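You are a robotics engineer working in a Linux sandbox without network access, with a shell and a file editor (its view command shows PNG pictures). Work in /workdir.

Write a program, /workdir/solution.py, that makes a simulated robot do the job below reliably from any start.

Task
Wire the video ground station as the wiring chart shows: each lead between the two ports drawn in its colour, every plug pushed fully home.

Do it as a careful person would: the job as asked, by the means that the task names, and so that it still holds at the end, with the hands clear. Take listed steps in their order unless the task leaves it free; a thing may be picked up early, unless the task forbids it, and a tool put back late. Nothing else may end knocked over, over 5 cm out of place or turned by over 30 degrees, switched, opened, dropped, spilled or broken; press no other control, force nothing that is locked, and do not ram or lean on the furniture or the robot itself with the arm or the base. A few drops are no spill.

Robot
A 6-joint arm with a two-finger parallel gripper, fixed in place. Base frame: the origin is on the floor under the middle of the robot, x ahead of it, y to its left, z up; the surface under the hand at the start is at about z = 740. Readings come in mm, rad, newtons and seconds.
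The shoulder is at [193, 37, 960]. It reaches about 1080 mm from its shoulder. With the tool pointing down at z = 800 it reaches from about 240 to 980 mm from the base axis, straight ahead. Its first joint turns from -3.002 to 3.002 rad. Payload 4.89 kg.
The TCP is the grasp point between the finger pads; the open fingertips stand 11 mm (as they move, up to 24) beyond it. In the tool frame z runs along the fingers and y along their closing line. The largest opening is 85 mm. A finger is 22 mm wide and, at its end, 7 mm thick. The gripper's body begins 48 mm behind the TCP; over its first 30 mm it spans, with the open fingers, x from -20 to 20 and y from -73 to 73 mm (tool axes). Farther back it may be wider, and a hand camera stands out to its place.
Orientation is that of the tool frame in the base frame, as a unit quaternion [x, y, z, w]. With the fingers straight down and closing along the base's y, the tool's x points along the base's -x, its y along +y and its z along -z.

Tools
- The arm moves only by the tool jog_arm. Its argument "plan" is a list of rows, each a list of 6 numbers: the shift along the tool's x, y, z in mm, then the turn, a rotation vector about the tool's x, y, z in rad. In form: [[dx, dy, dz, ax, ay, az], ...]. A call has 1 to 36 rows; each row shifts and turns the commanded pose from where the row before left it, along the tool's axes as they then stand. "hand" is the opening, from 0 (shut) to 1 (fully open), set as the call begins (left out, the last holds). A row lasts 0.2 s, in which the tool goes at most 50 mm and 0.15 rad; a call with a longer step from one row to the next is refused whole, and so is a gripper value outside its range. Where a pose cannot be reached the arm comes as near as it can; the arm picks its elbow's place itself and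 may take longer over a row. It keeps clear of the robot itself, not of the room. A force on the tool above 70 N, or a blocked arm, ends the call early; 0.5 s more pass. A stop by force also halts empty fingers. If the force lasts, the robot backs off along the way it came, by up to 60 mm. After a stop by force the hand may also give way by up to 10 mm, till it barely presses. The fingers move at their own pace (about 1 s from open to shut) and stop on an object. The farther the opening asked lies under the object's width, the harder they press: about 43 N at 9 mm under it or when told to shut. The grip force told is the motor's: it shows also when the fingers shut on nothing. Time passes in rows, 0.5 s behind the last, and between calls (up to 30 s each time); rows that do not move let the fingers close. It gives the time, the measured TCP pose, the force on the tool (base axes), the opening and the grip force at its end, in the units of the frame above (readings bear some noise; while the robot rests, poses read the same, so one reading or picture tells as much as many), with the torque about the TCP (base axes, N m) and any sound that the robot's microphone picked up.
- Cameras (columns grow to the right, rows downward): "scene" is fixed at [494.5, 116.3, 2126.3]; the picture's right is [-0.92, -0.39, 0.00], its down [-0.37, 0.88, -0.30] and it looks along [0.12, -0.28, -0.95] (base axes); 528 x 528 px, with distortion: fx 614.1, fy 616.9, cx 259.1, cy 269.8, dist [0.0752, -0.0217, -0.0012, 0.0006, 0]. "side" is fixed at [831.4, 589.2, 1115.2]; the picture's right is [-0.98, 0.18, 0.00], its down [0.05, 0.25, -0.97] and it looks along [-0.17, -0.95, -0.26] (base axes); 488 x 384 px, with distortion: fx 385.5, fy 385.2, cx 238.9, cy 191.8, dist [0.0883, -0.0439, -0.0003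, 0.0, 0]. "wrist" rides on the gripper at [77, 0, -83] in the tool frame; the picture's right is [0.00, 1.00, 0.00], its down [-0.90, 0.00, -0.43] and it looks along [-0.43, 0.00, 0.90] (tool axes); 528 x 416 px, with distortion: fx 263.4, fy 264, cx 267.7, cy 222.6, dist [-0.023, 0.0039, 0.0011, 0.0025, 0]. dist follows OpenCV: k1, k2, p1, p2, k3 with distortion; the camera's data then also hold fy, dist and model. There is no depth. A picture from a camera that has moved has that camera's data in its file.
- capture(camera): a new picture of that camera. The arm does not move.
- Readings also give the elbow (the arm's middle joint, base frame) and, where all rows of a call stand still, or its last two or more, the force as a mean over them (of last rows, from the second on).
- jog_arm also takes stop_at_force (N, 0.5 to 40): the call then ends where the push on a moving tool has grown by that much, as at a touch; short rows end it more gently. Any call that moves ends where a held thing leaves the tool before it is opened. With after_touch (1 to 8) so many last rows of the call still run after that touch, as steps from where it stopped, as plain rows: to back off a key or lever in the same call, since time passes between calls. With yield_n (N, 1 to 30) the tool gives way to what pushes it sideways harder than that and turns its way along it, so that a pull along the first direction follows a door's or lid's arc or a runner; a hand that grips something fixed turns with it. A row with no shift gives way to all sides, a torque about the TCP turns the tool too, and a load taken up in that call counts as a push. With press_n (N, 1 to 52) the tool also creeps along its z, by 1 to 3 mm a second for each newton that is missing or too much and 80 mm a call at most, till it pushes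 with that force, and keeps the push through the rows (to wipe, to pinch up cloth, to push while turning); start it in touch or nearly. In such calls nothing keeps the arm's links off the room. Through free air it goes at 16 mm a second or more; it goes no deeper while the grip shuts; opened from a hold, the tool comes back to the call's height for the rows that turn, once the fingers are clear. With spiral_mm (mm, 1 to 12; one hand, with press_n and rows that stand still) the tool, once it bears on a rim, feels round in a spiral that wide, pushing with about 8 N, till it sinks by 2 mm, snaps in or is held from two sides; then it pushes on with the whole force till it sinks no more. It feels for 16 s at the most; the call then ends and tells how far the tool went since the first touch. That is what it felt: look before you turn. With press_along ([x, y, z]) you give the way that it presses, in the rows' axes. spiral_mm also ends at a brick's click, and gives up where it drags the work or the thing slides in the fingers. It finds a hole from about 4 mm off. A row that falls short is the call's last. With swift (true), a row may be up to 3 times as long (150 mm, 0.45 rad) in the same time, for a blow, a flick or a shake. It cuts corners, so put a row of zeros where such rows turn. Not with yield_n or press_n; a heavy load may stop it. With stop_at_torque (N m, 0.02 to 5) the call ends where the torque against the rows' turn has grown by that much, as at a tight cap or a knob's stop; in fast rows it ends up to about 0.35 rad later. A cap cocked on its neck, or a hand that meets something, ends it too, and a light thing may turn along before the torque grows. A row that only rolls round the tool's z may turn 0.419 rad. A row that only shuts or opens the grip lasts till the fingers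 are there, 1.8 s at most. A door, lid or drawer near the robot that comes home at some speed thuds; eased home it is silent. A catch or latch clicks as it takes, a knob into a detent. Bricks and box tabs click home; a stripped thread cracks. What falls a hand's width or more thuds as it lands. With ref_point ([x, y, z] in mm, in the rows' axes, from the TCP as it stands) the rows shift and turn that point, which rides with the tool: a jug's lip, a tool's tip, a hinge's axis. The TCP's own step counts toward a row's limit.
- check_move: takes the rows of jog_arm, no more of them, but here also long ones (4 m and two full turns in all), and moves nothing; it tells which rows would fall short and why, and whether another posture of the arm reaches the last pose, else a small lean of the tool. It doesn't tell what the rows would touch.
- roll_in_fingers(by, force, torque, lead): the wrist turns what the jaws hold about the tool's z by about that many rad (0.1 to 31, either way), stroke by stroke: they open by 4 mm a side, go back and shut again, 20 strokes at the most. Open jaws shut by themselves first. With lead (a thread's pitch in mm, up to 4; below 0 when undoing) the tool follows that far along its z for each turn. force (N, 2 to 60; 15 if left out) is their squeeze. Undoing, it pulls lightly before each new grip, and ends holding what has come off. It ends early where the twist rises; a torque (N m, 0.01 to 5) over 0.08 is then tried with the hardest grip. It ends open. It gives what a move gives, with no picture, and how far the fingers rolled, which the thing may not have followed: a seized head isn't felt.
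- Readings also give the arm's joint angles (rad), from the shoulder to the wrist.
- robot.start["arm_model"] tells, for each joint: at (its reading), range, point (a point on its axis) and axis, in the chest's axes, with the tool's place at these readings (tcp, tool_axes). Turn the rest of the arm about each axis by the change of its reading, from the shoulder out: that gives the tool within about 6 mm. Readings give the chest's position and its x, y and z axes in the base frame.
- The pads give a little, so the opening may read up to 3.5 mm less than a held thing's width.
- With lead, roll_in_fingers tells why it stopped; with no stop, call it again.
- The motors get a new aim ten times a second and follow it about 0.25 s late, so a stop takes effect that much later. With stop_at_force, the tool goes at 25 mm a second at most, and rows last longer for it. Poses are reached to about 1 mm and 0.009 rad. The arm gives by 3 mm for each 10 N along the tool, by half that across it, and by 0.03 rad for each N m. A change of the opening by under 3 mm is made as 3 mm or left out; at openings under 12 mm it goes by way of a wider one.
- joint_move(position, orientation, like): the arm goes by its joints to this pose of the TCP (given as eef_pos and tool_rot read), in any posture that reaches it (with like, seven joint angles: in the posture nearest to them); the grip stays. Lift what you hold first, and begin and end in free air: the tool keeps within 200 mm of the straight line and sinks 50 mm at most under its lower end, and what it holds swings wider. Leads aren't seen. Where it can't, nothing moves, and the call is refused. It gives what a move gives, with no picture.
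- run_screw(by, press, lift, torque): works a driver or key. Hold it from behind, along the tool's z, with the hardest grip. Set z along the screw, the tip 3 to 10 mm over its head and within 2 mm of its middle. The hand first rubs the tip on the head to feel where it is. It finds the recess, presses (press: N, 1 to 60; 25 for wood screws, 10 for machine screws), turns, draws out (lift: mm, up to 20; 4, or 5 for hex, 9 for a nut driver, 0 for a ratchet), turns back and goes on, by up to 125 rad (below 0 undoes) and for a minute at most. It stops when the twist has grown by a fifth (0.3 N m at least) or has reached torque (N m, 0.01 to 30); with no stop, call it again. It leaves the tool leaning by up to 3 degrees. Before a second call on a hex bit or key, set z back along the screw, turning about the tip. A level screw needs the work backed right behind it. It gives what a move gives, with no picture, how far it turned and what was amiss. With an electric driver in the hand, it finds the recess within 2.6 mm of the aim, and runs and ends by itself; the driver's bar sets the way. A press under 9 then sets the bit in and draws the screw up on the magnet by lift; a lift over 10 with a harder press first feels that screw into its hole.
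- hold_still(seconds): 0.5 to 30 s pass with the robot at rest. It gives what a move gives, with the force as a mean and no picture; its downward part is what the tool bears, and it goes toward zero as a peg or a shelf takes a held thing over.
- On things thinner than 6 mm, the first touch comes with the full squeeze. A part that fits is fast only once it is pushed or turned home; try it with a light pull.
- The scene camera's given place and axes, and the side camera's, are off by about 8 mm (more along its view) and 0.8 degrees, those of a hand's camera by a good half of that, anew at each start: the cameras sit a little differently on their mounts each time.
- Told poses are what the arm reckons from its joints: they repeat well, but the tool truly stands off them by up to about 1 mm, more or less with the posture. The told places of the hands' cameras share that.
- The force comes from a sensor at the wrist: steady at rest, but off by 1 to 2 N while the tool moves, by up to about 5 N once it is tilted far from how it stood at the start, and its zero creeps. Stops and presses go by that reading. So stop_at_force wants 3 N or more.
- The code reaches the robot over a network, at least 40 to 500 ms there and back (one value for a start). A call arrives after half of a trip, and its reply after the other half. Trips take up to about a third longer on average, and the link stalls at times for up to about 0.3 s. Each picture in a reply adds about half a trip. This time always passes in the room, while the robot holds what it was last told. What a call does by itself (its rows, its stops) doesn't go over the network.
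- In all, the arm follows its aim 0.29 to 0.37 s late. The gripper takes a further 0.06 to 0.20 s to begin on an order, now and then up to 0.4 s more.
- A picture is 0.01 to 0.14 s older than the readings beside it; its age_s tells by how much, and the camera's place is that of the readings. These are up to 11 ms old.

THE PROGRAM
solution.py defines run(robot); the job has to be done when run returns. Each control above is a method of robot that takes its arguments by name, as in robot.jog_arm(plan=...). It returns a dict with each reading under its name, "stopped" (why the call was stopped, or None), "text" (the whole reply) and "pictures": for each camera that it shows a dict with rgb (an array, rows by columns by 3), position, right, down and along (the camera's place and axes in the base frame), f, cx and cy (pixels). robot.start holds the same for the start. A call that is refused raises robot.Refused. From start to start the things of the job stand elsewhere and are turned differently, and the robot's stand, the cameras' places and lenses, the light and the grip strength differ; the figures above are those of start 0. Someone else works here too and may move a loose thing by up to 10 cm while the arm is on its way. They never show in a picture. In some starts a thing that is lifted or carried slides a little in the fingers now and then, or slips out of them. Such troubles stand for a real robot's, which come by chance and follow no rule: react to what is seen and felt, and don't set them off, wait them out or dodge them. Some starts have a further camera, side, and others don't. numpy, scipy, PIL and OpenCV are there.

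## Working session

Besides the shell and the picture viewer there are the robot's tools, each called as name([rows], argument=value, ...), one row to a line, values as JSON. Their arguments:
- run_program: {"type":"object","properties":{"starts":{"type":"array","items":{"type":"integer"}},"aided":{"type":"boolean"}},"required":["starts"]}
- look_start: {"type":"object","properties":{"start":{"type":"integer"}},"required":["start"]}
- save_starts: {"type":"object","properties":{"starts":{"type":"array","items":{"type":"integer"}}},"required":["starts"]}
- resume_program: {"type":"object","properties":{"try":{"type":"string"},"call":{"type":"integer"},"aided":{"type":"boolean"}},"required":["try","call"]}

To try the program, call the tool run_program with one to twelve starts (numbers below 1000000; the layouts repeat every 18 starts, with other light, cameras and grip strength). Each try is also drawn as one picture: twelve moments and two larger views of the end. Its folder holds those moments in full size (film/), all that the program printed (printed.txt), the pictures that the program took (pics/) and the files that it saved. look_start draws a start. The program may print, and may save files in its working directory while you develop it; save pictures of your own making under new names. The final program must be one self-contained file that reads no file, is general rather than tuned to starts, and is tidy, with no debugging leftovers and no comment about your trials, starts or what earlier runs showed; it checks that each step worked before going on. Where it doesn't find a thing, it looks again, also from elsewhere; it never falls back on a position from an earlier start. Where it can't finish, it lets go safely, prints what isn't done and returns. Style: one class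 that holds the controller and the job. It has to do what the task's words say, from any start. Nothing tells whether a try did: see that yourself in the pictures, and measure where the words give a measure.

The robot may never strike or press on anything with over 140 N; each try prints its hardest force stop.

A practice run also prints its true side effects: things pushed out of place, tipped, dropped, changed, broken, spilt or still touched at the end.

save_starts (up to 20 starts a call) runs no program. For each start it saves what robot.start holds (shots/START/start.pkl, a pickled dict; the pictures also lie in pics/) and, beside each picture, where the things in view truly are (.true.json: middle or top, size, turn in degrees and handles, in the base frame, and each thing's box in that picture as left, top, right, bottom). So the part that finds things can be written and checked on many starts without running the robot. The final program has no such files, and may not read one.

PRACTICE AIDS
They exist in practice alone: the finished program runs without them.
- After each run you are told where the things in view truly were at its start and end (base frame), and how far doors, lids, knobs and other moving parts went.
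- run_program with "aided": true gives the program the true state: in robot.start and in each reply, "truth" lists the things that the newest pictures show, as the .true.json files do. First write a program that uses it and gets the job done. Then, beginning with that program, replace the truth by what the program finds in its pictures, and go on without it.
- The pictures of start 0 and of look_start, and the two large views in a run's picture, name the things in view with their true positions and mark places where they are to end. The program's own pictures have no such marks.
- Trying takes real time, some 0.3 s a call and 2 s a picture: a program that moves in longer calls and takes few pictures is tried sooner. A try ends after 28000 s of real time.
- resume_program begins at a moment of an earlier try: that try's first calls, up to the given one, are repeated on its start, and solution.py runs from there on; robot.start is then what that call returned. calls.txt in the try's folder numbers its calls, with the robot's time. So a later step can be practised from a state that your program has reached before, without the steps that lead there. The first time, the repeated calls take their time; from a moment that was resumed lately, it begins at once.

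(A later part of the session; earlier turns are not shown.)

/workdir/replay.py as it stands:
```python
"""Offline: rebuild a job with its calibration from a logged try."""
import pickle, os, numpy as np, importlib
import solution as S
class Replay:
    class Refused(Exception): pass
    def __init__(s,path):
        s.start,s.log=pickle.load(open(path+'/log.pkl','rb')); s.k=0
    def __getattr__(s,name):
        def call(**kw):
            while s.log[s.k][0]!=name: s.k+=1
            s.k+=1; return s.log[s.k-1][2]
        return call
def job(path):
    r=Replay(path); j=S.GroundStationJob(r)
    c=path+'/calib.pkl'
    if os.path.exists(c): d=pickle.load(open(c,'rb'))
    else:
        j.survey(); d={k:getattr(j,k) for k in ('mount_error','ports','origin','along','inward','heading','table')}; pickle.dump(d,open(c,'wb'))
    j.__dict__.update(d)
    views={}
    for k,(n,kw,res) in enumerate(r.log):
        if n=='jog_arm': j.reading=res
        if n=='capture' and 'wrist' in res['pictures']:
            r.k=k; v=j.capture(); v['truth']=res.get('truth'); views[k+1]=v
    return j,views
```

run_program(starts=[19,39,24,26,28,29,30,31,33,34,35])

```text
start 19: the program ran to its end; ended at 554 s after 281 calls; force stops 0; side effects: none; picture: runs/011_start19/film.png
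truly, at the start (base frame, mm): red lead middle [788.0, -63.0, 742.0]; red plug middle [879.0, -110.0, 746.0], turned -139.0 degrees; red plug middle [819.0, -162.0, 746.0], turned -143.0 degrees; green lead middle [713.0, -148.0, 742.0]; green plug middle [788.0, -220.0, 746.0], turned -157.0 degrees; green plug middle [714.0, -250.0, 746.0], turned -157.0 degrees; purple lead middle [732.0, -234.0, 743.0]; purple plug middle [807.0, -312.0, 746.0], turned -166.0 degrees; purple plug middle [730.0, -332.0, 746.0], turned -166.0 degrees; yellow lead middle [522.0, -351.0, 742.0]; yellow plug middle [605.0, -417.0, 746.0], turned -151.0 degrees; yellow plug middle [535.0, -456.0, 746.0], turned -151.0 degrees; white lead middle [490.0, -497.0, 742.0]; white plug middle [600.0, -511.0, 746.0], turned -127.0 degrees; white plug middle [553.0, -575.0, 746.0], turned -127.0 degrees
truly, at the end (base frame, mm): red lead middle [848.0, -171.0, 758.0]; red plug middle [942.0, -207.0, 776.0], turned -135.0 degrees; red plug middle [884.0, -265.0, 776.0], turned -135.0 degrees; green lead middle [746.0, -274.0, 758.0]; green plug middle [854.0, -296.0, 776.0], turned -135.0 degrees; green plug middle [768.0, -382.0, 776.0], turned -135.0 degrees; purple lead middle [713.0, -364.0, 804.0]; purple plug middle [683.0, -467.0, 776.0], turned -135.0 degrees; purple plug middle [823.0, -326.0, 776.0], turned -134.0 degrees; yellow lead middle [630.0, -389.0, 757.0]; yellow plug middle [737.0, -416.0, 776.0], turned -135.0 degrees; yellow plug middle [654.0, -499.0, 776.0], turned -135.0 degrees; white lead middle [514.0, -505.0, 758.0]; white plug middle [624.0, -529.0, 776.0], turned -135.0 degrees; white plug middle [558.0, -594.0, 776.0], turned -135.0 degrees
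All leads are plugged in as the chart shows.
!554s
cpu 52 try 12

start 39: the program ran to its end; ended at 460 s after 242 calls; force stops 0; side effects: none; picture: runs/011_start39/film.png
truly, at the start (base frame, mm): red lead middle [854.0, -46.0, 742.0]; red plug middle [952.0, -79.0, 746.0], turned -132.0 degrees; red plug middle [898.0, -139.0, 746.0], turned -132.0 degrees; green lead middle [678.0, -127.0, 742.0]; green plug middle [771.0, -172.0, 746.0], turned -139.0 degrees; green plug middle [711.0, -225.0, 746.0], turned -139.0 degrees; purple lead middle [525.0, -239.0, 742.0]; purple plug middle [627.0, -256.0, 746.0], turned -122.0 degrees; purple plug middle [584.0, -324.0, 746.0], turned -122.0 degrees; yellow lead middle [488.0, -362.0, 743.0]; yellow plug middle [588.0, -397.0, 746.0], turned -132.0 degrees; yellow plug middle [535.0, -456.0, 746.0], turned -133.0 degrees; white lead middle [395.0, -410.0, 744.0]; white plug middle [476.0, -474.0, 746.0], turned -151.0 degrees; white plug middle [407.0, -516.0, 746.0], turned -150.0 degrees
truly, at the end (base frame, mm): red lead middle [812.0, -135.0, 758.0]; red plug middle [907.0, -172.0, 776.0], turned -135.0 degrees; red plug middle [849.0, -230.0, 776.0], turned -135.0 degrees; green lead middle [711.0, -239.0, 757.0]; green plug middle [819.0, -260.0, 776.0], turned -135.0 degrees; green plug middle [732.0, -346.0, 776.0], turned -135.0 degrees; purple lead middle [658.0, -301.0, 761.0]; purple plug middle [788.0, -290.0, 776.0], turned -135.0 degrees; purple plug middle [648.0, -431.0, 776.0], turned -135.0 degrees; yellow lead middle [589.0, -360.0, 759.0]; yellow plug middle [701.0, -380.0, 776.0], turned -135.0 degrees; yellow plug middle [619.0, -463.0, 776.0],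 turned -135.0 degrees; white lead middle [508.0, -448.0, 759.0]; white plug middle [588.0, -494.0, 776.0], turned -135.0 degrees; white plug middle [523.0, -559.0, 776.0], turned -136.0 degrees
All leads are plugged in as the chart shows.
!459s
cpu 41 try 10

start 24: the program ran to its end; ended at 712 s after 297 calls; force stops 0; side effects: none; picture: runs/011_start24/film.png
truly, at the start (base frame, mm): red lead middle [658.0, -45.0, 742.0]; red plug middle [751.0, -91.0, 746.0], turned -139.0 degrees; red plug middle [690.0, -143.0, 746.0], turned -139.0 degrees; green lead middle [554.0, -171.0, 743.0]; green plug middle [633.0, -196.0, 746.0], turned -109.0 degrees; green plug middle [608.0, -272.0, 746.0], turned -109.0 degrees; purple lead middle [463.0, -92.0, 738.0]; purple plug middle [536.0, -165.0, 746.0], turned -157.0 degrees; purple plug middle [462.0, -196.0, 746.0], turned -157.0 degrees; yellow lead middle [287.0, -381.0, 742.0]; yellow plug middle [392.0, -387.0, 746.0], turned -115.0 degrees; yellow plug middle [358.0, -459.0, 746.0], turned -115.0 degrees; white lead middle [148.0, -404.0, 739.0]; white plug middle [249.0, -433.0, 746.0], turned -129.0 degrees; white plug middle [199.0, -495.0, 746.0], turned -129.0 degrees
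truly, at the end (base frame, mm): red lead middle [670.0, -136.0, 758.0]; red plug middle [766.0, -172.0, 776.0], turned -135.0 degrees; red plug middle [708.0, -230.0, 776.0], turned -135.0 degrees; green lead middle [597.0, -223.0, 758.0]; green plug middle [677.0, -260.0, 776.0], turned -135.0 degrees; green plug middle [591.0, -346.0, 776.0], turned -135.0 degrees; purple lead middle [526.0, -295.0, 762.0]; purple plug middle [647.0, -290.0, 776.0], turned -135.0 degrees; purple plug middle [506.0, -431.0, 776.0], turned -136.0 degrees; yellow lead middle [452.0, -355.0, 757.0]; yellow plug middle [560.0, -380.0, 776.0], turned -135.0 degrees; yellow plug middle [477.0, -463.0, 776.0], turned -135.0 degrees; white lead middle [347.0, -459.0, 758.0]; white plug middle [447.0, -494.0, 776.0], turned -135.0 degrees; white plug middle [382.0, -559.0, 776.0], turned -135.0 degrees
All leads are plugged in as the chart shows.
!711s
cpu 51 try 12 shift by 2 STOP 1 UNSEATED 1 ASTRAY 2

start 26: the program ran to its end; ended at 585 s after 271 calls; force stops 0; side effects: none; picture: runs/011_start26/film.png
truly, at the start (base frame, mm): red lead middle [901.0, -58.0, 742.0]; red plug middle [969.0, -135.0, 746.0], turned -162.0 degrees; red plug middle [893.0, -160.0, 746.0], turned -162.0 degrees; green lead middle [733.0, -152.0, 742.0]; green plug middle [835.0, -166.0, 746.0], turned -121.0 degrees; green plug middle [794.0, -235.0, 746.0], turned -121.0 degrees; purple lead middle [592.0, -241.0, 742.0]; purple plug middle [694.0, -257.0, 746.0], turned -121.0 degrees; purple plug middle [653.0, -325.0, 746.0], turned -121.0 degrees; yellow lead middle [516.0, -403.0, 742.0]; yellow plug middle [619.0, -425.0, 746.0], turned -124.0 degrees; yellow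 plug middle [574.0, -491.0, 746.0], turned -124.0 degrees; white lead middle [368.0, -470.0, 742.0]; white plug middle [473.0, -459.0, 746.0], turned -106.0 degrees; white plug middle [450.0, -536.0, 746.0], turned -106.0 degrees
truly, at the end (base frame, mm): red lead middle [884.0, -135.0, 758.0]; red plug middle [978.0, -172.0, 776.0], turned -135.0 degrees; red plug middle [920.0, -230.0, 776.0], turned -135.0 degrees; green lead middle [782.0, -238.0, 757.0]; green plug middle [889.0, -260.0, 776.0], turned -135.0 degrees; green plug middle [803.0, -346.0, 776.0], turned -135.0 degrees; purple lead middle [728.0, -302.0, 760.0]; purple plug middle [859.0, -291.0, 776.0], turned -135.0 degrees; purple plug middle [718.0, -431.0, 776.0], turned -135.0 degrees; yellow lead middle [664.0, -355.0, 758.0]; yellow plug middle [772.0, -381.0, 776.0], turned -135.0 degrees; yellow plug middle [689.0, -463.0, 776.0], turned -135.0 degrees; white lead middle [559.0, -459.0, 758.0]; white plug middle [659.0, -494.0, 776.0], turned -135.0 degrees; white plug middle [594.0, -559.0, 776.0], turned -135.0 degrees; orange filament spool middle [1004.0, -304.0, 453.0], turned 45.0 degrees
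All leads are plugged in as the chart shows.
!585s
cpu 54 try 10 ASTRAY 2

start 28: the program ran to its end; ended at 662 s after 306 calls; force stops 0; side effects: none; picture: runs/011_start28/film.png
truly, at the start (base frame, mm): red lead middle [670.0, -148.0, 742.0]; red plug middle [773.0, -140.0, 746.0], turned -109.0 degrees; red plug middle [748.0, -216.0, 746.0], turned -109.0 degrees; green lead middle [837.0, -152.0, 742.0]; green plug middle [929.0, -184.0, 746.0], turned -133.0 degrees; green plug middle [874.0, -243.0, 746.0], turned -133.0 degrees; purple lead middle [607.0, -337.0, 742.0]; purple plug middle [702.0, -350.0, 746.0], turned -110.0 degrees; purple plug middle [674.0, -425.0, 746.0], turned -110.0 degrees; yellow lead middle [457.0, -331.0, 741.0]; yellow plug middle [558.0, -363.0, 746.0], turned -130.0 degrees; yellow plug middle [507.0, -424.0, 746.0], turned -130.0 degrees; white lead middle [412.0, -471.0, 742.0]; white plug middle [491.0, -540.0, 746.0], turned -153.0 degrees; white plug middle [420.0, -576.0, 746.0], turned -153.0 degrees
truly, at the end (base frame, mm): red lead middle [855.0, -163.0, 758.0]; red plug middle [942.0, -207.0, 776.0], turned -135.0 degrees; red plug middle [884.0, -265.0, 776.0], turned -135.0 degrees; green lead middle [766.0, -267.0, 762.0]; green plug middle [854.0, -295.0, 776.0], turned -135.0 degrees; green plug middle [768.0, -382.0, 776.0], turned -135.0 degrees; purple lead middle [699.0, -333.0, 757.0]; purple plug middle [824.0, -326.0, 776.0], turned -135.0 degrees; purple plug middle [683.0, -466.0, 776.0], turned -135.0 degrees; yellow lead middle [629.0, -390.0, 757.0]; yellow plug middle [737.0, -416.0, 776.0], turned -135.0 degrees; yellow plug middle [654.0, -498.0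, 776.0], turned -135.0 degrees; white lead middle [579.0, -500.0, 786.0]; white plug middle [624.0, -529.0, 776.0], turned -135.0 degrees; white plug middle [559.0, -594.0, 776.0], turned -135.0 degrees
All leads are plugged in as the chart shows.
!662s
cpu 53 try 13 shift by 2 spiral 2 STOP 2 ASTRAY 1

start 29: the program ran to its end; ended at 497 s after 238 calls; force stops 0; side effects: none; picture: runs/011_start29/film.png
truly, at the start (base frame, mm): red lead middle [656.0, -96.0, 742.0]; red plug middle [746.0, -148.0, 746.0], turned -143.0 degrees; red plug middle [682.0, -196.0, 746.0], turned -143.0 degrees; green lead middle [543.0, -184.0, 742.0]; green plug middle [637.0, -227.0, 746.0], turned -137.0 degrees; green plug middle [578.0, -281.0, 746.0], turned -137.0 degrees; purple lead middle [394.0, -236.0, 742.0]; purple plug middle [498.0, -233.0, 746.0], turned -111.0 degrees; purple plug middle [469.0, -308.0, 746.0], turned -111.0 degrees; yellow lead middle [344.0, -370.0, 742.0]; yellow plug middle [449.0, -381.0, 746.0], turned -118.0 degrees; yellow plug middle [411.0, -452.0, 746.0], turned -118.0 degrees; white lead middle [201.0, -385.0, 742.0]; white plug middle [266.0, -468.0, 746.0], turned -164.0 degrees; white plug middle [189.0, -490.0, 746.0], turned -164.0 degrees
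truly, at the end (base frame, mm): red lead middle [671.0, -135.0, 757.0]; red plug middle [766.0, -172.0, 776.0], turned -135.0 degrees; red plug middle [708.0, -230.0, 776.0], turned -135.0 degrees; green lead middle [618.0, -249.0, 808.0]; green plug middle [677.0, -260.0, 776.0], turned -135.0 degrees; green plug middle [591.0, -346.0, 777.0], turned -137.0 degrees; purple lead middle [518.0, -302.0, 756.0]; purple plug middle [647.0, -290.0, 776.0], turned -135.0 degrees; purple plug middle [506.0, -431.0, 776.0], turned -135.0 degrees; yellow lead middle [451.0, -355.0, 757.0]; yellow plug middle [560.0, -380.0, 776.0], turned -135.0 degrees; yellow plug middle [477.0, -463.0, 776.0], turned -135.0 degrees; white lead middle [347.0, -459.0, 759.0]; white plug middle [447.0, -494.0, 776.0], turned -135.0 degrees; white plug middle [382.0, -559.0, 776.0], turned -135.0 degrees
All leads are plugged in as the chart shows.
!496s
cpu 44 try 10 ASTRAY 1

start 30: the program ran to its end; ended at 956 s after 544 calls; force stops 0; side effects: none; picture: runs/011_start30/film.png
truly, at the start (base frame, mm): red lead middle [851.0, -51.0, 742.0]; red plug middle [945.0, -93.0, 746.0], turned -137.0 degrees; red plug middle [887.0, -148.0, 746.0], turned -137.0 degrees; green lead middle [749.0, -110.0, 742.0]; green plug middle [844.0, -151.0, 746.0], turned -136.0 degrees; green plug middle [786.0, -206.0, 746.0], turned -136.0 degrees; purple lead middle [572.0, -311.0, 742.0]; purple plug middle [674.0, -324.0, 746.0], turned -120.0 degrees; purple plug middle [634.0, -394.0, 746.0], turned -120.0 degrees; yellow lead middle [408.0, -335.0, 744.0]; yellow plug middle [520.0, -350.0, 746.0], turned -117.0 degrees; yellow plug middle [468.0, -412.0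, 746.0], turned -116.0 degrees; white lead middle [366.0, -431.0, 743.0]; white plug middle [458.0, -468.0, 746.0], turned -137.0 degrees; white plug middle [411.0, -532.0, 746.0], turned -136.0 degrees
truly, at the end (base frame, mm): red lead middle [813.0, -135.0, 759.0]; red plug middle [907.0, -172.0, 775.0], turned -135.0 degrees; red plug middle [849.0, -230.0, 776.0], turned -135.0 degrees; green lead middle [710.0, -239.0, 758.0]; green plug middle [819.0, -260.0, 776.0], turned -135.0 degrees; green plug middle [732.0, -346.0, 776.0], turned -135.0 degrees; purple lead middle [659.0, -303.0, 757.0]; purple plug middle [788.0, -291.0, 776.0], turned -135.0 degrees; purple plug middle [647.0, -431.0, 776.0], turned -135.0 degrees; yellow lead middle [593.0, -355.0, 757.0]; yellow plug middle [701.0, -381.0, 776.0], turned -135.0 degrees; yellow plug middle [619.0, -463.0, 776.0], turned -135.0 degrees; white lead middle [489.0, -458.0, 758.0]; white plug middle [587.0, -493.0, 776.0], turned -135.0 degrees; white plug middle [523.0, -559.0, 776.0], turned -135.0 degrees; orange filament spool middle [933.0, -304.0, 453.0], turned 45.0 degrees
truly, parts that move: door lever turns from 0 (shut) to 40 (open) degrees: -0 at the start, -0 to -0 on the way, -0 at the end
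All leads are plugged in as the chart shows.
!955s
cpu 88 try 19 shift by 8 spiral 2 bad width 6 STOP 5 UNSEATED 6 ASTRAY 2

start 31: the program ran to its end; ended at 622 s after 268 calls; force stops 0; side effects: none; picture: runs/011_start31/film.png
truly, at the start (base frame, mm): red lead middle [777.0, 14.0, 744.0]; red plug middle [884.0, -25.0, 746.0], turned -127.0 degrees; red plug middle [815.0, -71.0, 746.0], turned -127.0 degrees; green lead middle [718.0, -43.0, 742.0]; green plug middle [779.0, -124.0, 746.0], turned -166.0 degrees; green plug middle [704.0, -147.0, 746.0], turned -166.0 degrees; purple lead middle [592.0, -197.0, 742.0]; purple plug middle [689.0, -233.0, 746.0], turned -133.0 degrees; purple plug middle [635.0, -292.0, 746.0], turned -133.0 degrees; yellow lead middle [480.0, -225.0, 742.0]; yellow plug middle [535.0, -315.0, 746.0], turned -171.0 degrees; yellow plug middle [456.0, -328.0, 746.0], turned -171.0 degrees; white lead middle [362.0, -432.0, 742.0]; white plug middle [462.0, -465.0, 746.0], turned -130.0 degrees; white plug middle [410.0, -526.0, 746.0], turned -130.0 degrees
truly, at the end (base frame, mm): red lead middle [811.0, -65.0, 760.0]; red plug middle [907.0, -101.0, 776.0], turned -135.0 degrees; red plug middle [849.0, -159.0, 776.0], turned -135.0 degrees; green lead middle [711.0, -168.0, 757.0]; green plug middle [819.0, -189.0, 776.0], turned -135.0 degrees; green plug middle [732.0, -276.0, 776.0], turned -135.0 degrees; purple lead middle [659.0, -232.0, 756.0]; purple plug middle [788.0, -220.0, 776.0], turned -135.0 degrees; purple plug middle [647.0, -360.0, 776.0], turned -135.0 degrees; yellow lead middle [595.0, -282.0, 758.0]; yellow plug middle [701.0, -310.0, 776.0], turned -135.0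 degrees; yellow plug middle [619.0, -393.0, 776.0], turned -135.0 degrees; white lead middle [540.0, -387.0, 766.0]; white plug middle [588.0, -423.0, 776.0], turned -135.0 degrees; white plug middle [523.0, -488.0, 776.0], turned -135.0 degrees
All leads are plugged in as the chart shows.
!621s
cpu 50 try 11 ASTRAY 5 relaxed 1

start 33: the program ran to its end; ended at 1160 s after 607 calls; force stops 0; side effects: none; picture: runs/011_start33/film.png
truly, at the start (base frame, mm): red lead middle [821.0, -75.0, 742.0]; red plug middle [879.0, -161.0, 746.0], turned -169.0 degrees; red plug middle [800.0, -176.0, 746.0], turned -169.0 degrees; green lead middle [655.0, -236.0, 742.0]; green plug middle [758.0, -242.0, 746.0], turned -116.0 degrees; green plug middle [723.0, -314.0, 746.0], turned -116.0 degrees; purple lead middle [591.0, -266.0, 744.0]; purple plug middle [649.0, -353.0, 746.0], turned -168.0 degrees; purple plug middle [571.0, -367.0, 746.0], turned -169.0 degrees; yellow lead middle [440.0, -358.0, 742.0]; yellow plug middle [512.0, -436.0, 746.0], turned -159.0 degrees; yellow plug middle [437.0, -464.0, 746.0], turned -159.0 degrees; white lead middle [342.0, -465.0, 742.0]; white plug middle [402.0, -552.0, 746.0], turned -168.0 degrees; white plug middle [323.0, -569.0, 746.0], turned -168.0 degrees; landing pad middle [132.0, -811.0, 741.0], its own corners [[138.0, -581.0, 741.0], [-96.0, -809.0, 741.0], [139.0, -1042.0, 741.0], [189.0, -836.0, 741.0]], 88% lying open
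truly, at the end (base frame, mm): red lead middle [777.0, -171.0, 758.0]; red plug middle [872.0, -207.0, 776.0], turned -135.0 degrees; red plug middle [814.0, -265.0, 776.0], turned -135.0 degrees; green lead middle [709.0, -295.0, 763.0]; green plug middle [783.0, -295.0, 776.0], turned -135.0 degrees; green plug middle [697.0, -382.0, 776.0], turned 21.0 degrees; purple lead middle [624.0, -338.0, 754.0]; purple plug middle [752.0, -326.0, 775.0], turned -134.0 degrees; purple plug middle [612.0, -466.0, 776.0], turned -136.0 degrees; yellow lead middle [558.0, -390.0, 757.0]; yellow plug middle [666.0, -416.0, 776.0], turned -135.0 degrees; yellow plug middle [583.0, -498.0, 776.0], turned -135.0 degrees; white lead middle [453.0, -494.0, 758.0]; white plug middle [553.0, -529.0, 776.0], turned -135.0 degrees; white plug middle [488.0, -594.0, 776.0], turned -135.0 degrees
All leads are plugged in as the chart shows.
!1160s
cpu 93 try 27 shift by 17 ASTRAY 3 relaxed 1

start 34: the program ran to its end; ended at 520 s after 255 calls; force stops 0; side effects: none; picture: runs/011_start34/film.png
truly, at the start (base frame, mm): red lead middle [785.0, 53.0, 742.0]; red plug middle [882.0, 19.0, 746.0], turned -132.0 degrees; red plug middle [829.0, -40.0, 746.0], turned -132.0 degrees; green lead middle [671.0, -49.0, 742.0]; green plug middle [764.0, -94.0, 746.0], turned -138.0 degrees; green plug middle [704.0, -147.0, 746.0], turned -138.0 degrees; purple lead middle [555.0, -230.0, 742.0]; purple plug middle [658.0, -238.0, 746.0], turned -117.0 degrees; purple plug middle [622.0, -310.0, 746.0], turned -117.0 degrees; yellow lead middle [445.0, -350.0, 742.0]; yellow plug middle [548.0, -329.0, 746.0], turned -101.0 degrees; yellow plug middle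 [533.0, -408.0, 746.0], turned -101.0 degrees; white lead middle [336.0, -494.0, 742.0]; white plug middle [440.0, -479.0, 746.0], turned -104.0 degrees; white plug middle [420.0, -556.0, 746.0], turned -104.0 degrees
truly, at the end (base frame, mm): red lead middle [812.0, -64.0, 761.0]; red plug middle [907.0, -101.0, 776.0], turned -135.0 degrees; red plug middle [849.0, -159.0, 776.0], turned -135.0 degrees; green lead middle [711.0, -168.0, 758.0]; green plug middle [819.0, -189.0, 776.0], turned -135.0 degrees; green plug middle [732.0, -276.0, 776.0], turned -135.0 degrees; purple lead middle [659.0, -232.0, 757.0]; purple plug middle [788.0, -220.0, 776.0], turned -135.0 degrees; purple plug middle [648.0, -360.0, 776.0], turned -135.0 degrees; yellow lead middle [594.0, -284.0, 757.0]; yellow plug middle [701.0, -310.0, 776.0], turned -135.0 degrees; yellow plug middle [619.0, -392.0, 776.0], turned -135.0 degrees; white lead middle [540.0, -386.0, 771.0]; white plug middle [588.0, -423.0, 776.0], turned -135.0 degrees; white plug middle [523.0, -487.0, 776.0], turned -136.0 degrees
All leads are plugged in as the chart shows.
!519s
cpu 46 try 11 shift by 1 STOP 1 ASTRAY 1

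start 35: the program ran to its end; ended at 475 s after 238 calls; force stops 0; side effects: none; picture: runs/011_start35/film.png
truly, at the start (base frame, mm): red lead middle [801.0, -107.0, 742.0]; red plug middle [871.0, -183.0, 746.0], turned -160.0 degrees; red plug middle [796.0, -210.0, 746.0], turned -160.0 degrees; green lead middle [671.0, -177.0, 742.0]; green plug middle [742.0, -253.0, 746.0], turned -160.0 degrees; green plug middle [667.0, -280.0, 746.0], turned -160.0 degrees; purple lead middle [467.0, -336.0, 742.0]; purple plug middle [569.0, -351.0, 746.0], turned -121.0 degrees; purple plug middle [528.0, -419.0, 746.0], turned -121.0 degrees; yellow lead middle [350.0, -445.0, 742.0]; yellow plug middle [454.0, -424.0, 746.0], turned -100.0 degrees; yellow plug middle [439.0, -502.0, 746.0], turned -100.0 degrees; white lead middle [287.0, -546.0, 742.0]; white plug middle [377.0, -600.0, 746.0], turned -143.0 degrees; white plug middle [313.0, -648.0, 746.0], turned -143.0 degrees
truly, at the end (base frame, mm): red lead middle [741.0, -206.0, 758.0]; red plug middle [836.0, -242.0, 776.0], turned -135.0 degrees; red plug middle [778.0, -300.0, 776.0], turned -135.0 degrees; green lead middle [640.0, -310.0, 757.0]; green plug middle [748.0, -331.0, 776.0], turned -135.0 degrees; green plug middle [662.0, -417.0, 776.0], turned -135.0 degrees; purple lead middle [587.0, -372.0, 761.0]; purple plug middle [718.0, -361.0, 776.0], turned -135.0 degrees; purple plug middle [577.0, -502.0, 776.0], turned -135.0 degrees; yellow lead middle [523.0, -425.0, 758.0]; yellow plug middle [631.0, -451.0, 776.0], turned -135.0 degrees; yellow plug middle [548.0, -534.0, 776.0], turned -135.0 degrees; white lead middle [418.0, -529.0, 758.0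]; white plug middle [518.0, -564.0, 776.0], turned -135.0 degrees; white plug middle [453.0, -629.0, 776.0], turned -135.0 degrees
All leads are plugged in as the chart shows.
!475s
cpu 44 try 10
```

```bash
cd /workdir && cat > brief.sh <<'E'
#!/bin/sh
# brief.sh run from to
awk -v a=${2:-0} -v b=${3:-9999} '$1>=a && $1<=b' runs/$(echo $1 | sed 's/_/_start/')/dbg.txt | grep -v "gaps\|plan cost .* {}$" | sed 's/stopped in row/row/; s/the force on the tool changed by as much as was asked.*got/force/; s/  */ /g' | cut -c1-150
E
chmod +x brief.sh; ./brief.sh 011_30 | grep -v "push 9\|  *width 12.9\|push 24: .*snap" | head -150
```

```text
 7 table 741.90 [-0.1, 0.0, 0.7]
 18 sightings [2 4 5 5 5 6 5 5 4 3] mount [2.885, -1.227, -4.587, 0.003, -0.004, 0.004] cost 7.9 heading -45.10 [ 917.8 -182.3 777.8]
 24 purple try 6 39s [349. 36.] 10 q 0.94
 26 close: q 1.00 room 41.0
 28 seen [346.5 36.5 4.8] yaw 15 heights [-0.8 -0.6] q 1.00
 31 down: short -1.2 [-0.2, 0.6, 0.6] [ 0.3 -0.3 -1.2]
 35 held: edges [(-0.25), (-0.25), (-0.5)] w 12.9
 45 purple try 3 76s [271. 58.] 10 q 0.98
 47 close: q 1.00 room 48.2
 49 seen [269.1 56.6 3.4] yaw 15 heights [-2.2 -2. ] q 1.00
 52 down: short -1.0 [0.3, 0.1, 0.8] [ 0. 0.2 -1. ]
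 56 held: edges [(0.0), (-0.5), (-0.25)] w 12.9
 67 green try 4 119s [110. 61.] 0 q 0.91
 69 close: q 1.00 room 14.8
 71 seen [110.3 60.8 3.9] yaw -1 heights [-1.7 -1.2] q 1.00
 73 down: short -1.0 [-0.4, 1.1, 3.1] [ 0. -0.6 -1. ]
 77 held: edges [(-0.25), (-0.75), (-1.0)] w 12.9
 86 ASTRAY [-2.7 3.5 0.2]
 87 green try 2 164s [30. 63.] 50 q 0.93
 89 close: q 1.00 room 21.3
 91 seen [29.9 63.7 4.5] yaw 51 heights [-1.1 -0.5] q 1.00
 94 down: short -1.1 [-0.3, 0.5, 2.8] [ 0.1 0. -1.1]
 98 held: edges [(0.25), (0.0), (-0.25)] w 12.9
 109 yellow try 5 206s [396. 152.] 20 q 0.89
 111 close: q 1.00 room 20.1
 113 seen [396.4 150.6 4.9] yaw 17 heights [-0.7 -0.2] q 1.00
 116 down: short -1.1 [0.1, 0.3, 0.5] [ 0.4 -0.5 -1.1]
 120 held: edges [(0.25), (-0.25), (0.0)] w 12.9
 131 red try 1 250s [-2. 31.] 0 q 0.86
 133 close: q 1.00 room 46.8
 135 seen [-2.3 31.9 5.4] yaw -2 heights [-0.2 -0.3] q 1.00
 138 down: short -0.9 [0.6, 0.6, 1.2] [ 0.8 -1.2 -0.9]
 142 held: edges [(0.25), (-0.25), (-0.25)] w 12.9
 155 red try 0 297s [-82. 29.] 20 q 0.86
 157 close: q 1.00 room 99.0
 159 seen [-84. 29.7 4. ] yaw 23 heights [-1.6 -1.1] q 1.00
 162 down: short -0.7 [0.3, 0.2, 1.1] [-0.2 -0.5 -0.7]
 166 held: edges [(0.0), (-0.5), (-0.25)] w 12.9
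 169 spiral: gap 4.0 None
 183 UNSEATED 0 2.3091863044412544
 187 down: short -0.8 [0.2, 0.4, 0.1] [-0.1 -0. -0.8]
 190 push 24: gap 1.8 None [0.2 1.1] [-1.3, 0.7, 1.5]
 191 push 32: gap 0.2 None [0.3 0.3] [-1.0, 0.9, 2.5]
 204 UNSEATED 0 1.8618451453472908
 208 down: short -2.2 [0.2, 0.1, 0.0] [ 0.2 -0.4 -2.2]
 211 push 24: gap 1.1 None [-0.1 -0.3] [-5.1, 2.6, 2.4]
 212 push 32: gap -0.1 None [ 0.2 -1. ] [-1.3, 0.9, 2.5]
 225 UNSEATED 0 1.6318459314683753
 229 down: short -2.4 [0.2, 0.3, 0.6] [ 0.1 -0.3 -2.4]
 232 push 24: gap 0.9 None [-0.1 -0.6] [-4.3, 2.8, 2.4]
 233 push 32: gap -0.9 None [ 0.2 -1.8] [-4.6, 2.0, 2.4]
 246 UNSEATED 0 1.7558025903192136
 249 down: short -2.5 [0.0, 0.1, 0.5] [ 0.4 -0.2 -2.5]
 252 push 24: gap 1.1 None [ 0.2 -0.9] [-3.9, 1.7, 0.4]
 253 push 32: gap 0.7 None [-0.1 -0.9] [-5.1, 2.3, 2.7]
 266 UNSEATED 0 1.5760750487137767
 270 down: short -2.4 [0.1, 0.1, 0.7] [-0.1 0.3 -2.4]
 273 push 24: gap 1.6 None [ 0.2 -0.6] [-2.5, 1.1, 2.1]
 274 push 32: gap 1.3 None [-0.1 -0.7] [-4.2, 2.3, 4.0]
 285 yellow try 7 529s [500. 116.] -50 q 0.87
 287 close: q 1.00 room -9.6
 288 shift by hold at 15 room -7.6 to [412. 112. 0.]
 291 down: short 6.7 [-0.1, 0.6, 1.4] [-0. 0.1 6.7]
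 291 bad width 21.1
 304 yellow try 7 555s [499. 113.] -50 q 0.87
 306 close: q 1.00 room -9.9
 307 shift by hold at 15 room -7.4 to [412. 112. 0.]
 309 down: short 6.9 [0.1, 0.4, 1.5] [0. 0.2 6.9]
 309 bad width 21.1
 320 yellow try 7 580s [499. 111.] -50 q 0.84
 322 close: q 1.00 room -10.2
 323 shift by hold at 15 room -7.2 to [412. 112. 0.]
 325 down: short 7.4 [0.6, 0.4, 1.3] [ 0.2 -0.5 7.4]
 325 bad width 21.1
 336 yellow try 7 604s [499. 110.] -50 q 0.81
 338 close: q 1.00 room -10.0
 339 shift by hold at 15 room -7.5 to [412. 112. 0.]
 342 down: short 7.7 [0.1, -0.1, 1.6] [0. 0.1 7.7]
 342 bad width 21.1
 351 yellow try 7 628s [497. 108.] -50 q 0.78
 353 close: q 1.00 room -10.3
 354 shift by hold at 15 room -7.4 to [412. 112. 0.]
 357 down: short 7.3 [0.2, 0.1, 1.6] [-0.2 -0.1 7.3]
 357 bad width 21.1
 366 white try 8 652s [529. 104.] -60 q 0.83
 368 close: q 0.95 room -5.6
 369 shift by hold at 15 room 0.4 to [436. 88. 0.]
 372 down: short 5.7 [0.1, 0.1, 1.3] [ 0.3 -0.8 5.7]
 374 width 6.3
 375 STOP row 1: force None
 387 white try 8 684s [529. 103.] -60 q 0.96
 389 close: q 0.92 room -5.4
 390 shift by hold at 15 room 0.6 to [436. 88. 0.]
 392 down: short 5.6 [0.2, 0.1, 1.7] [-0. -0. 5.6]
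 394 width 6.3
 395 STOP row 1: force None
 396 STOP row 1: the held thing left the tool; the commanded pose is now the measured one None
 409 UNSEATED 0 1.5497081996526787
 413 down: short -2.2 [0.3, 0.2, 0.7] [-0.4 0.4 -2.2]
 416 push 24: gap 1.8 None [ 0. -0.3] [-2.1, 1.4, 2.1]
 417 push 32: gap 1.5 None [-0.2 -0.4] [-3.7, 2.2, 3.6]
 426 white try 8 747s [529. 103.] -60 q 0.94
 428 close: q 0.89 room -5.3
 429 shift by hold at 15 room 1.2 to [428. 88. 0.]
 431 down: short 5.6 [0.6, 0.2, 1.8] [ 0.4 -0.7 5.6]
 433 width 6.3
 434 STOP row 1: force None
 444 white try 8 777s [539. 114.] -70 q 0.91
 446 close: q 0.77 room -1.9
 448 seen [536.4 112.5 4.9] yaw -69 heights [-0.7 1.3] q 0.78
 451 down: short 7.1 [0.3, 0.4, 0.7] [-0.5 -0.5 7.1]
 451 bad width 20.8
 462 white try 8 807s [537. 114.] -70 q 0.95
 464 close: q 0.81 room -1.7
 466 seen [535.8 111.9 4.8] yaw -69 heights [-0.8 1.2] q 0.82
 469 down: short -1.2 [0.4, 0.3, 0.9] [ 0.2 0.2 -1.2]
 473 held: edges [(0.5), (0.0), (1.25)] w 12.9
 477 STOP row 10: it sank and bears again, or is held from two sides; the commanded pose is now the measured one None
 477 spiral: gap 5.7 row 10: it sank and bears again, or is held from two sides; the commanded pose is now the measured one
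 478 push 24: gap 5.4 None [-0.5 3.3] [-3.3, 2.5, -0.1]
 479 push 32: gap -3.8 snap [-0.4 0.3] [6.3, -6.4, -2.7]
 490 yellow try 7 860s [500. 108.] -70 q 0.89
 492 close: q 1.00 room 27.5
 494 seen [498.8 106.5 4.4] yaw -67 heights [-1.2 -0.1] q 1.00
 496 ASTRAY [-3.1 2.9 -0.4]
 497 down: short -1.1 [0.0, 0.9, 2.8] [-1. 0.8 -1.1]
 501 held: edges [(-0.25), (-0.5), (-0.75)] w 12.9
 518 white try 9 909s [614. 105.] -50 q 0.86
 520 close: q 0.99 room 99.0
 522 seen [610.4 102.8 4.4] yaw -43 heights [-1.2 -1.4] q 0.92
 525 down: short -1.2 [0.3, 0.0, 2.2] [-0. -0.1 -1.2]
 529 held: edges [(-1.0), (-1.0), (0.25)] w 12.9
 544 All leads are plugged in as the chart shows.
 544 !955s
```

```bash
cd /workdir && grep -h "table\|sightings" runs/011_start*/dbg.txt | cut -c1-140; grep -h gaps runs/011_start*/dbg.txt | tr ' ' '\n' | grep ':' | cut -d: -f2 | cut -d/ -f1 | sort -n | awk '{b=int($1*2+100)/2-50; h[b]++} END{for(k in h) print k,h[k]}' | sort -n | tr '\n' ';'; python show.py 3 011_30:287,368,428,446,462,492:500 2>/dev/null
```

```text
   7 table 740.90 [0.2, 0.1, 0.2]
  18 sightings [2 4 4 5 5 6 4 5 4 3] mount [-1.676, 0.617, 0.951, 0.005, 0.012, 0.0] cost 4.1 heading -44.96 [ 952.3 -216.6  776.9]
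   7 table 740.60 [-0.1, 0.2, 0.3]
  18 sightings [2 4 4 5 6 6 4 5 4 3] mount [2.577, 1.56, -5.045, 0.001, -0.006, -0.007] cost 5.7 heading -44.98 [ 774.9 -181.6  776.1]
   7 table 741.30 [0.1, -0.2, 0.4]
  18 sightings [2 3 4 5 5 6 5 5 4 2] mount [0.473, -3.861, 2.889, -0.001, -0.001, -0.001] cost 5.2 heading -45.01 [ 987.9 -181.5  776.9]
   7 table 740.50 [-0.5, 0.3, 0.1]
  18 sightings [2 3 4 5 5 5 5 5 4 2] mount [1.116, -5.946, 8.642, -0.001, -0.002, 0.009] cost 6.3 heading -44.91 [ 952.  -216.4  776.1]
   7 table 741.10 [0.4, -0.7, 0.7]
  18 sightings [3 4 4 5 5 6 5 5 4 3] mount [-1.021, -2.3, -6.033, -0.003, 0.007, 0.009] cost 7.1 heading -45.03 [ 775.9 -182.2  776.6]
   7 table 741.90 [-0.1, 0.0, 0.7]
  18 sightings [2 4 5 5 5 6 5 5 4 3] mount [2.885, -1.227, -4.587, 0.003, -0.004, 0.004] cost 7.9 heading -45.10 [ 917.8 -182.3  777.8]
   7 table 740.50 [0.2, 0.0, 1.1]
  18 sightings [2 3 4 5 5 6 4 4 4 2] mount [0.314, -0.668, 4.8, -0.003, 0.005, -0.004] cost 5.4 heading -45.04 [ 916.7 -111.5  776.2]
   7 table 740.40 [-0.2, 0.7, 0.7]
  18 sightings [2 4 5 5 5 6 5 5 4 2] mount [0.746, -0.025, -1.734, 0.006, -0.001, -0.014] cost 9.5 heading -45.01 [ 882.1 -217.1  776.1]
   7 table 740.50 [0.3, -0.2, 1.0]
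  18 sightings [3 4 4 3 5 6 4 4 4 3] mount [-3.315, 4.11, 2.299, -0.003, 0.003, 0.001] cost 7.7 heading -45.00 [ 916.8 -110.5  776.3]
   7 table 740.30 [0.3, 0.1, 0.4]
  18 sightings [3 4 4 5 5 6 5 5 4 2] mount [-0.622, -1.83, 0.778, -0.004, -0.006, -0.001] cost 4.6 heading -44.94 [ 845.5 -251.8  776.3]
   7 table 740.80 [-0.1, -0.4, 0.8]
  18 sightings [2 3 4 5 5 6 4 5 4 2] mount [-1.659, 0.456, 7.103, 0.004, 0.007, -0.001] cost 7.2 heading -44.98 [ 916.7 -181.6  776.7]
-1 33;-0.5 101;0 244;0.5 324;1 176;1.5 82;2 20;2.5 2;
```

View /workdir/v/a.png

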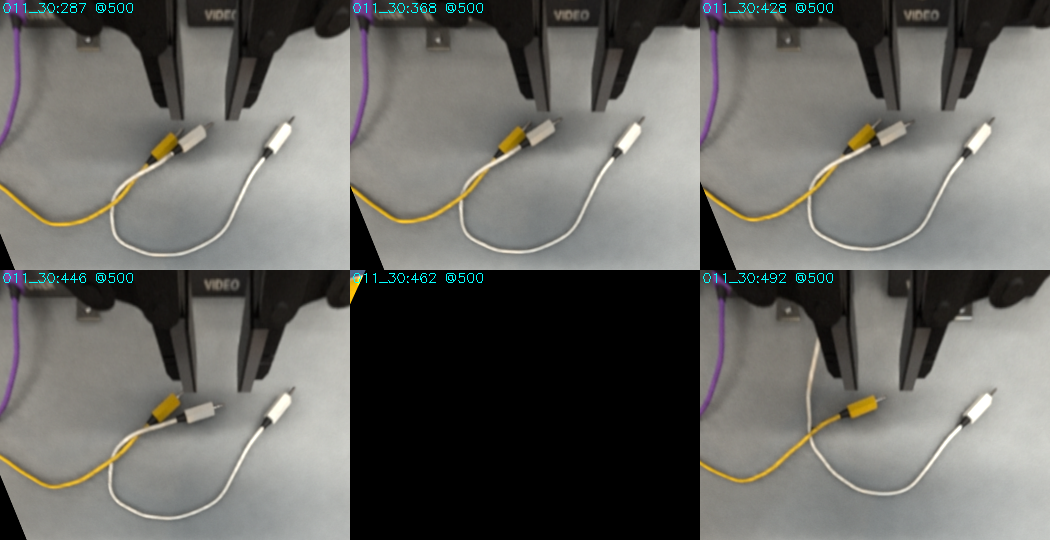

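```bash
cd /workdir && ./brief.sh 011_33 | grep -v "push 9\|  *width 12.9\|push 24: .*snap\|seen\|held: e" | sed -n '14,200p' | cut -c1-110
```

```text
 77 width 12.7 [-21.2 -0.3 19.2] [-1. -0. 0.012]
 91 purple try 6 172s [331. 102.] -30 q 0.98
 93 close: q 1.00 room -6.7
 94 shift by hold at 15 room 47.9 to [372. 80. 0.]
 97 down: short -0.7 [-0.8, 0.3, 1.4] [ 1.3 -0.1 -0.7]
 98 width 12.7
 109 purple try 3 205s [266. 55.] 0 q 0.98
 111 close: q 1.00 room 31.8
 116 down: short -0.9 [-0.3, 0.7, 0.5] [ 0.2 0.6 -0.9]
 117 width 12.7 [-21.8 -0.4 17.9] [-1. -0. -0.003]
 131 yellow try 5 249s [418. 95.] -20 q 0.86
 133 close: q 1.00 room 19.3
 138 down: short -0.8 [-0.7, 1.4, 4.6] [-0.5 -0.3 -0.8]
 139 width 12.7 [-20.9 0.9 18.3] [-1. -0. 0.01]
 149 ASTRAY [-3.2 3.1 0.8]
 154 yellow try 7 298s [494. 130.] -60 q 0.89
 156 close: q 1.00 room 14.1
 161 down: short -1.0 [-1.1, 0.5, 3.3] [-0.1 -0.2 -1. ]
 162 width 12.7 [-21.2 -0.4 17.8] [-1. -0. -0.003]
 175 ASTRAY [-3.3 2.2 0.9]
 176 white try 8 345s [585. 94.] -40 q 0.84
 178 close: q 1.00 room 57.5
 183 down: short -0.9 [-0.7, -0.1, 0.8] [-0. -0.3 -0.9]
 184 width 12.7 [-21.2 0.1 18. ] [-1. -0. 0.001]
 197 ASTRAY [-3.4 3.4 1.6]
 198 white try 9 393s [654. 141.] -70 q 0.82
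 200 close: q 0.75 room 71.5
 205 down: short -1.0 [-0.8, 0.3, -0.2] [ 0.8 -0.5 -1. ]
 206 width 12.7 [-21.3 -1.2 17.9] [-1. -0. -0.003]
 220 purple try 6 440s [373. 69.] -50 q 0.99
 222 close: q 1.00 room -2.6
 227 down: short -0.9 [-0.4, 0.3, 0.4] [ 0.5 -0.3 -0.9]
 228 width 12.7 [-21.1 -0.7 18.1] [-1. 0. 0.005]
 236 relaxed: gap -5.8 [2.5, -4.3, -3.5]
 245 plan cost 1.51 {4: (176, 30, 20, 0.65)}
 245 green try 4 485s [176. 30.] 20 q 0.65
 247 close: q 0.52 room -10.9
 248 shift by hold at 50 room -6.7 to [252. 192. 0.]
 251 down: short 3.7 [-0.1, 0.0, 1.7] [ 0.1 -0.8 3.7]
 253 width 2.1
 264 green try 4 525s [272. 181.] -40 q 0.98
 266 close: q 1.00 room -5.6
 267 shift by hold at 15 room 5.8 to [188. 192. 0.]
 270 down: short -0.5 [-0.3, -0.1, 0.7] [-0.3 0.3 -0.5]
 271 width 11.2
 286 green try 4 566s [225. 196.] -70 q 0.95
 288 close: q 1.00 room -5.4
 289 shift by hold at 15 room -1.3 to [268. 192. 0.]
 292 down: short 2.5 [-0.7, 0.6, 0.7] [ 0.2 -0.4 2.5]
 294 width 11.2
 309 green try 4 609s [272. 180.] -20 q 0.93
 311 close: q 1.00 room -4.5
 312 shift by hold at 15 room -0.7 to [204. 192. 0.]
 315 down: short 2.7 [-0.7, 0.7, 1.8] [0.5 0.1 2.7]
 317 width 11.2
 332 green try 4 653s [235. 191.] -50 q 0.76
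 334 close: q 1.00 room -5.2
 335 shift by hold at 15 room -7.5 to [276. 192. 0.]
 337 down: short 2.3 [-0.7, 0.1, 2.0] [ 0.2 -0.4 2.3]
 339 width 11.2
 350 green try 4 686s [277. 177.] -10 q 0.95
 352 close: q 1.00 room -4.6
 353 shift by hold at 15 room -1.3 to [212. 192. 0.]
 356 down: short 3.2 [-0.5, 0.2, 1.9] [0.4 0.7 3.2]
 358 width 11.2
 373 green try 4 726s [218. 180.] -20 q 0.85
 375 close: q 1.00 room -7.4
 376 shift by hold at 15 room 7.4 to [276. 192. 0.]
 379 down: short 2.3 [-0.6, -0.1, 2.0] [ 0.7 -0.7 2.3]
 381 width 12.3
 392 green try 4 759s [280. 182.] -20 q 0.93
 394 close: q 1.00 room -4.5
 395 shift by hold at 15 room 0.1 to [212. 192. 0.]
 398 down: short 2.4 [-0.2, 0.7, 2.4] [0.2 0.5 2.4]
 400 width 12.0
 417 green try 4 802s [221. 179.] -20 q 0.87
 419 close: q 1.00 room -6.0
 420 shift by hold at 15 room 10.0 to [276. 192. 0.]
 423 down: short 2.0 [-0.3, 0.1, 2.0] [-0.3 0. 2. ]
 425 width 12.0
 438 green try 4 841s [276. 180.] -10 q 0.95
 440 close: q 1.00 room -4.4
 441 shift by hold at 15 room -0.2 to [212. 192. 0.]
 444 down: short 3.2 [-0.4, -0.1, 1.7] [ 0.5 -0.2 3.2]
 446 width 11.6
 459 green try 4 881s [220. 180.] -20 q 0.84
 461 close: q 1.00 room -6.7
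 462 shift by hold at 15 room 6.5 to [276. 192. 0.]
 465 down: short 2.1 [-0.2, 0.4, 2.3] [0.3 0.3 2.1]
 467 width 12.3
 478 green try 4 918s [276. 180.] -10 q 0.97
 480 close: q 1.00 room -4.1
 481 shift by hold at 15 room -0.8 to [212. 192. 0.]
 484 down: short 2.9 [-0.4, 0.2, 2.0] [-0.5 0.5 2.9]
 486 width 12.0
 501 green try 4 960s [220. 179.] -20 q 0.81
 503 close: q 1.00 room -7.6
 504 shift by hold at 15 room 6.7 to [276. 192. 0.]
 507 down: short 2.7 [-0.7, 0.0, 1.9] [0.7 0.6 2.7]
 509 width 12.3
 524 green try 4 1001s [277. 180.] -10 q 0.94
 526 close: q 1.00 room -4.3
 527 shift by hold at 15 room -0.5 to [212. 192. 0.]
 530 down: short 2.8 [-0.5, -0.1, 2.2] [ 0. -0.2 2.8]
 532 width 11.6
 545 green try 4 1040s [220. 179.] -20 q 0.86
 547 close: q 1.00 room -5.9
 548 shift by hold at 15 room 9.4 to [276. 192. 0.]
 551 down: short 1.9 [-1.1, 0.3, 2.1] [-0.4 0.1 1.9]
 552 width 11.2
 565 green try 4 1078s [283. 178.] -10 q 0.82
 567 close: q 1.00 room -6.4
 568 shift by hold at 21 room -4.5 to [204. 184. 0.]
 571 down: short 3.1 [-0.1, -0.2, 1.3] [ 0.2 -0.2 3.1]
 573 width 11.2
 586 green try 4 1117s [218. 168.] -30 q 0.82
 588 close: q 1.00 room -2.1
 593 down: short -1.3 [-1.0, 0.4, 0.8] [-0.7 -0. -1.3]
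 594 width 12.3 [-21.5 0.6 21.4] [-0.983 -0. 0.185]
 607 All leads are plugged in as the chart shows.
 607 !1160s
```

```bash
cd /workdir && python show.py 3 011_33:247,266,288,311,334,440,462,588,606:250 2>/dev/null
```

```text
(no output)
```

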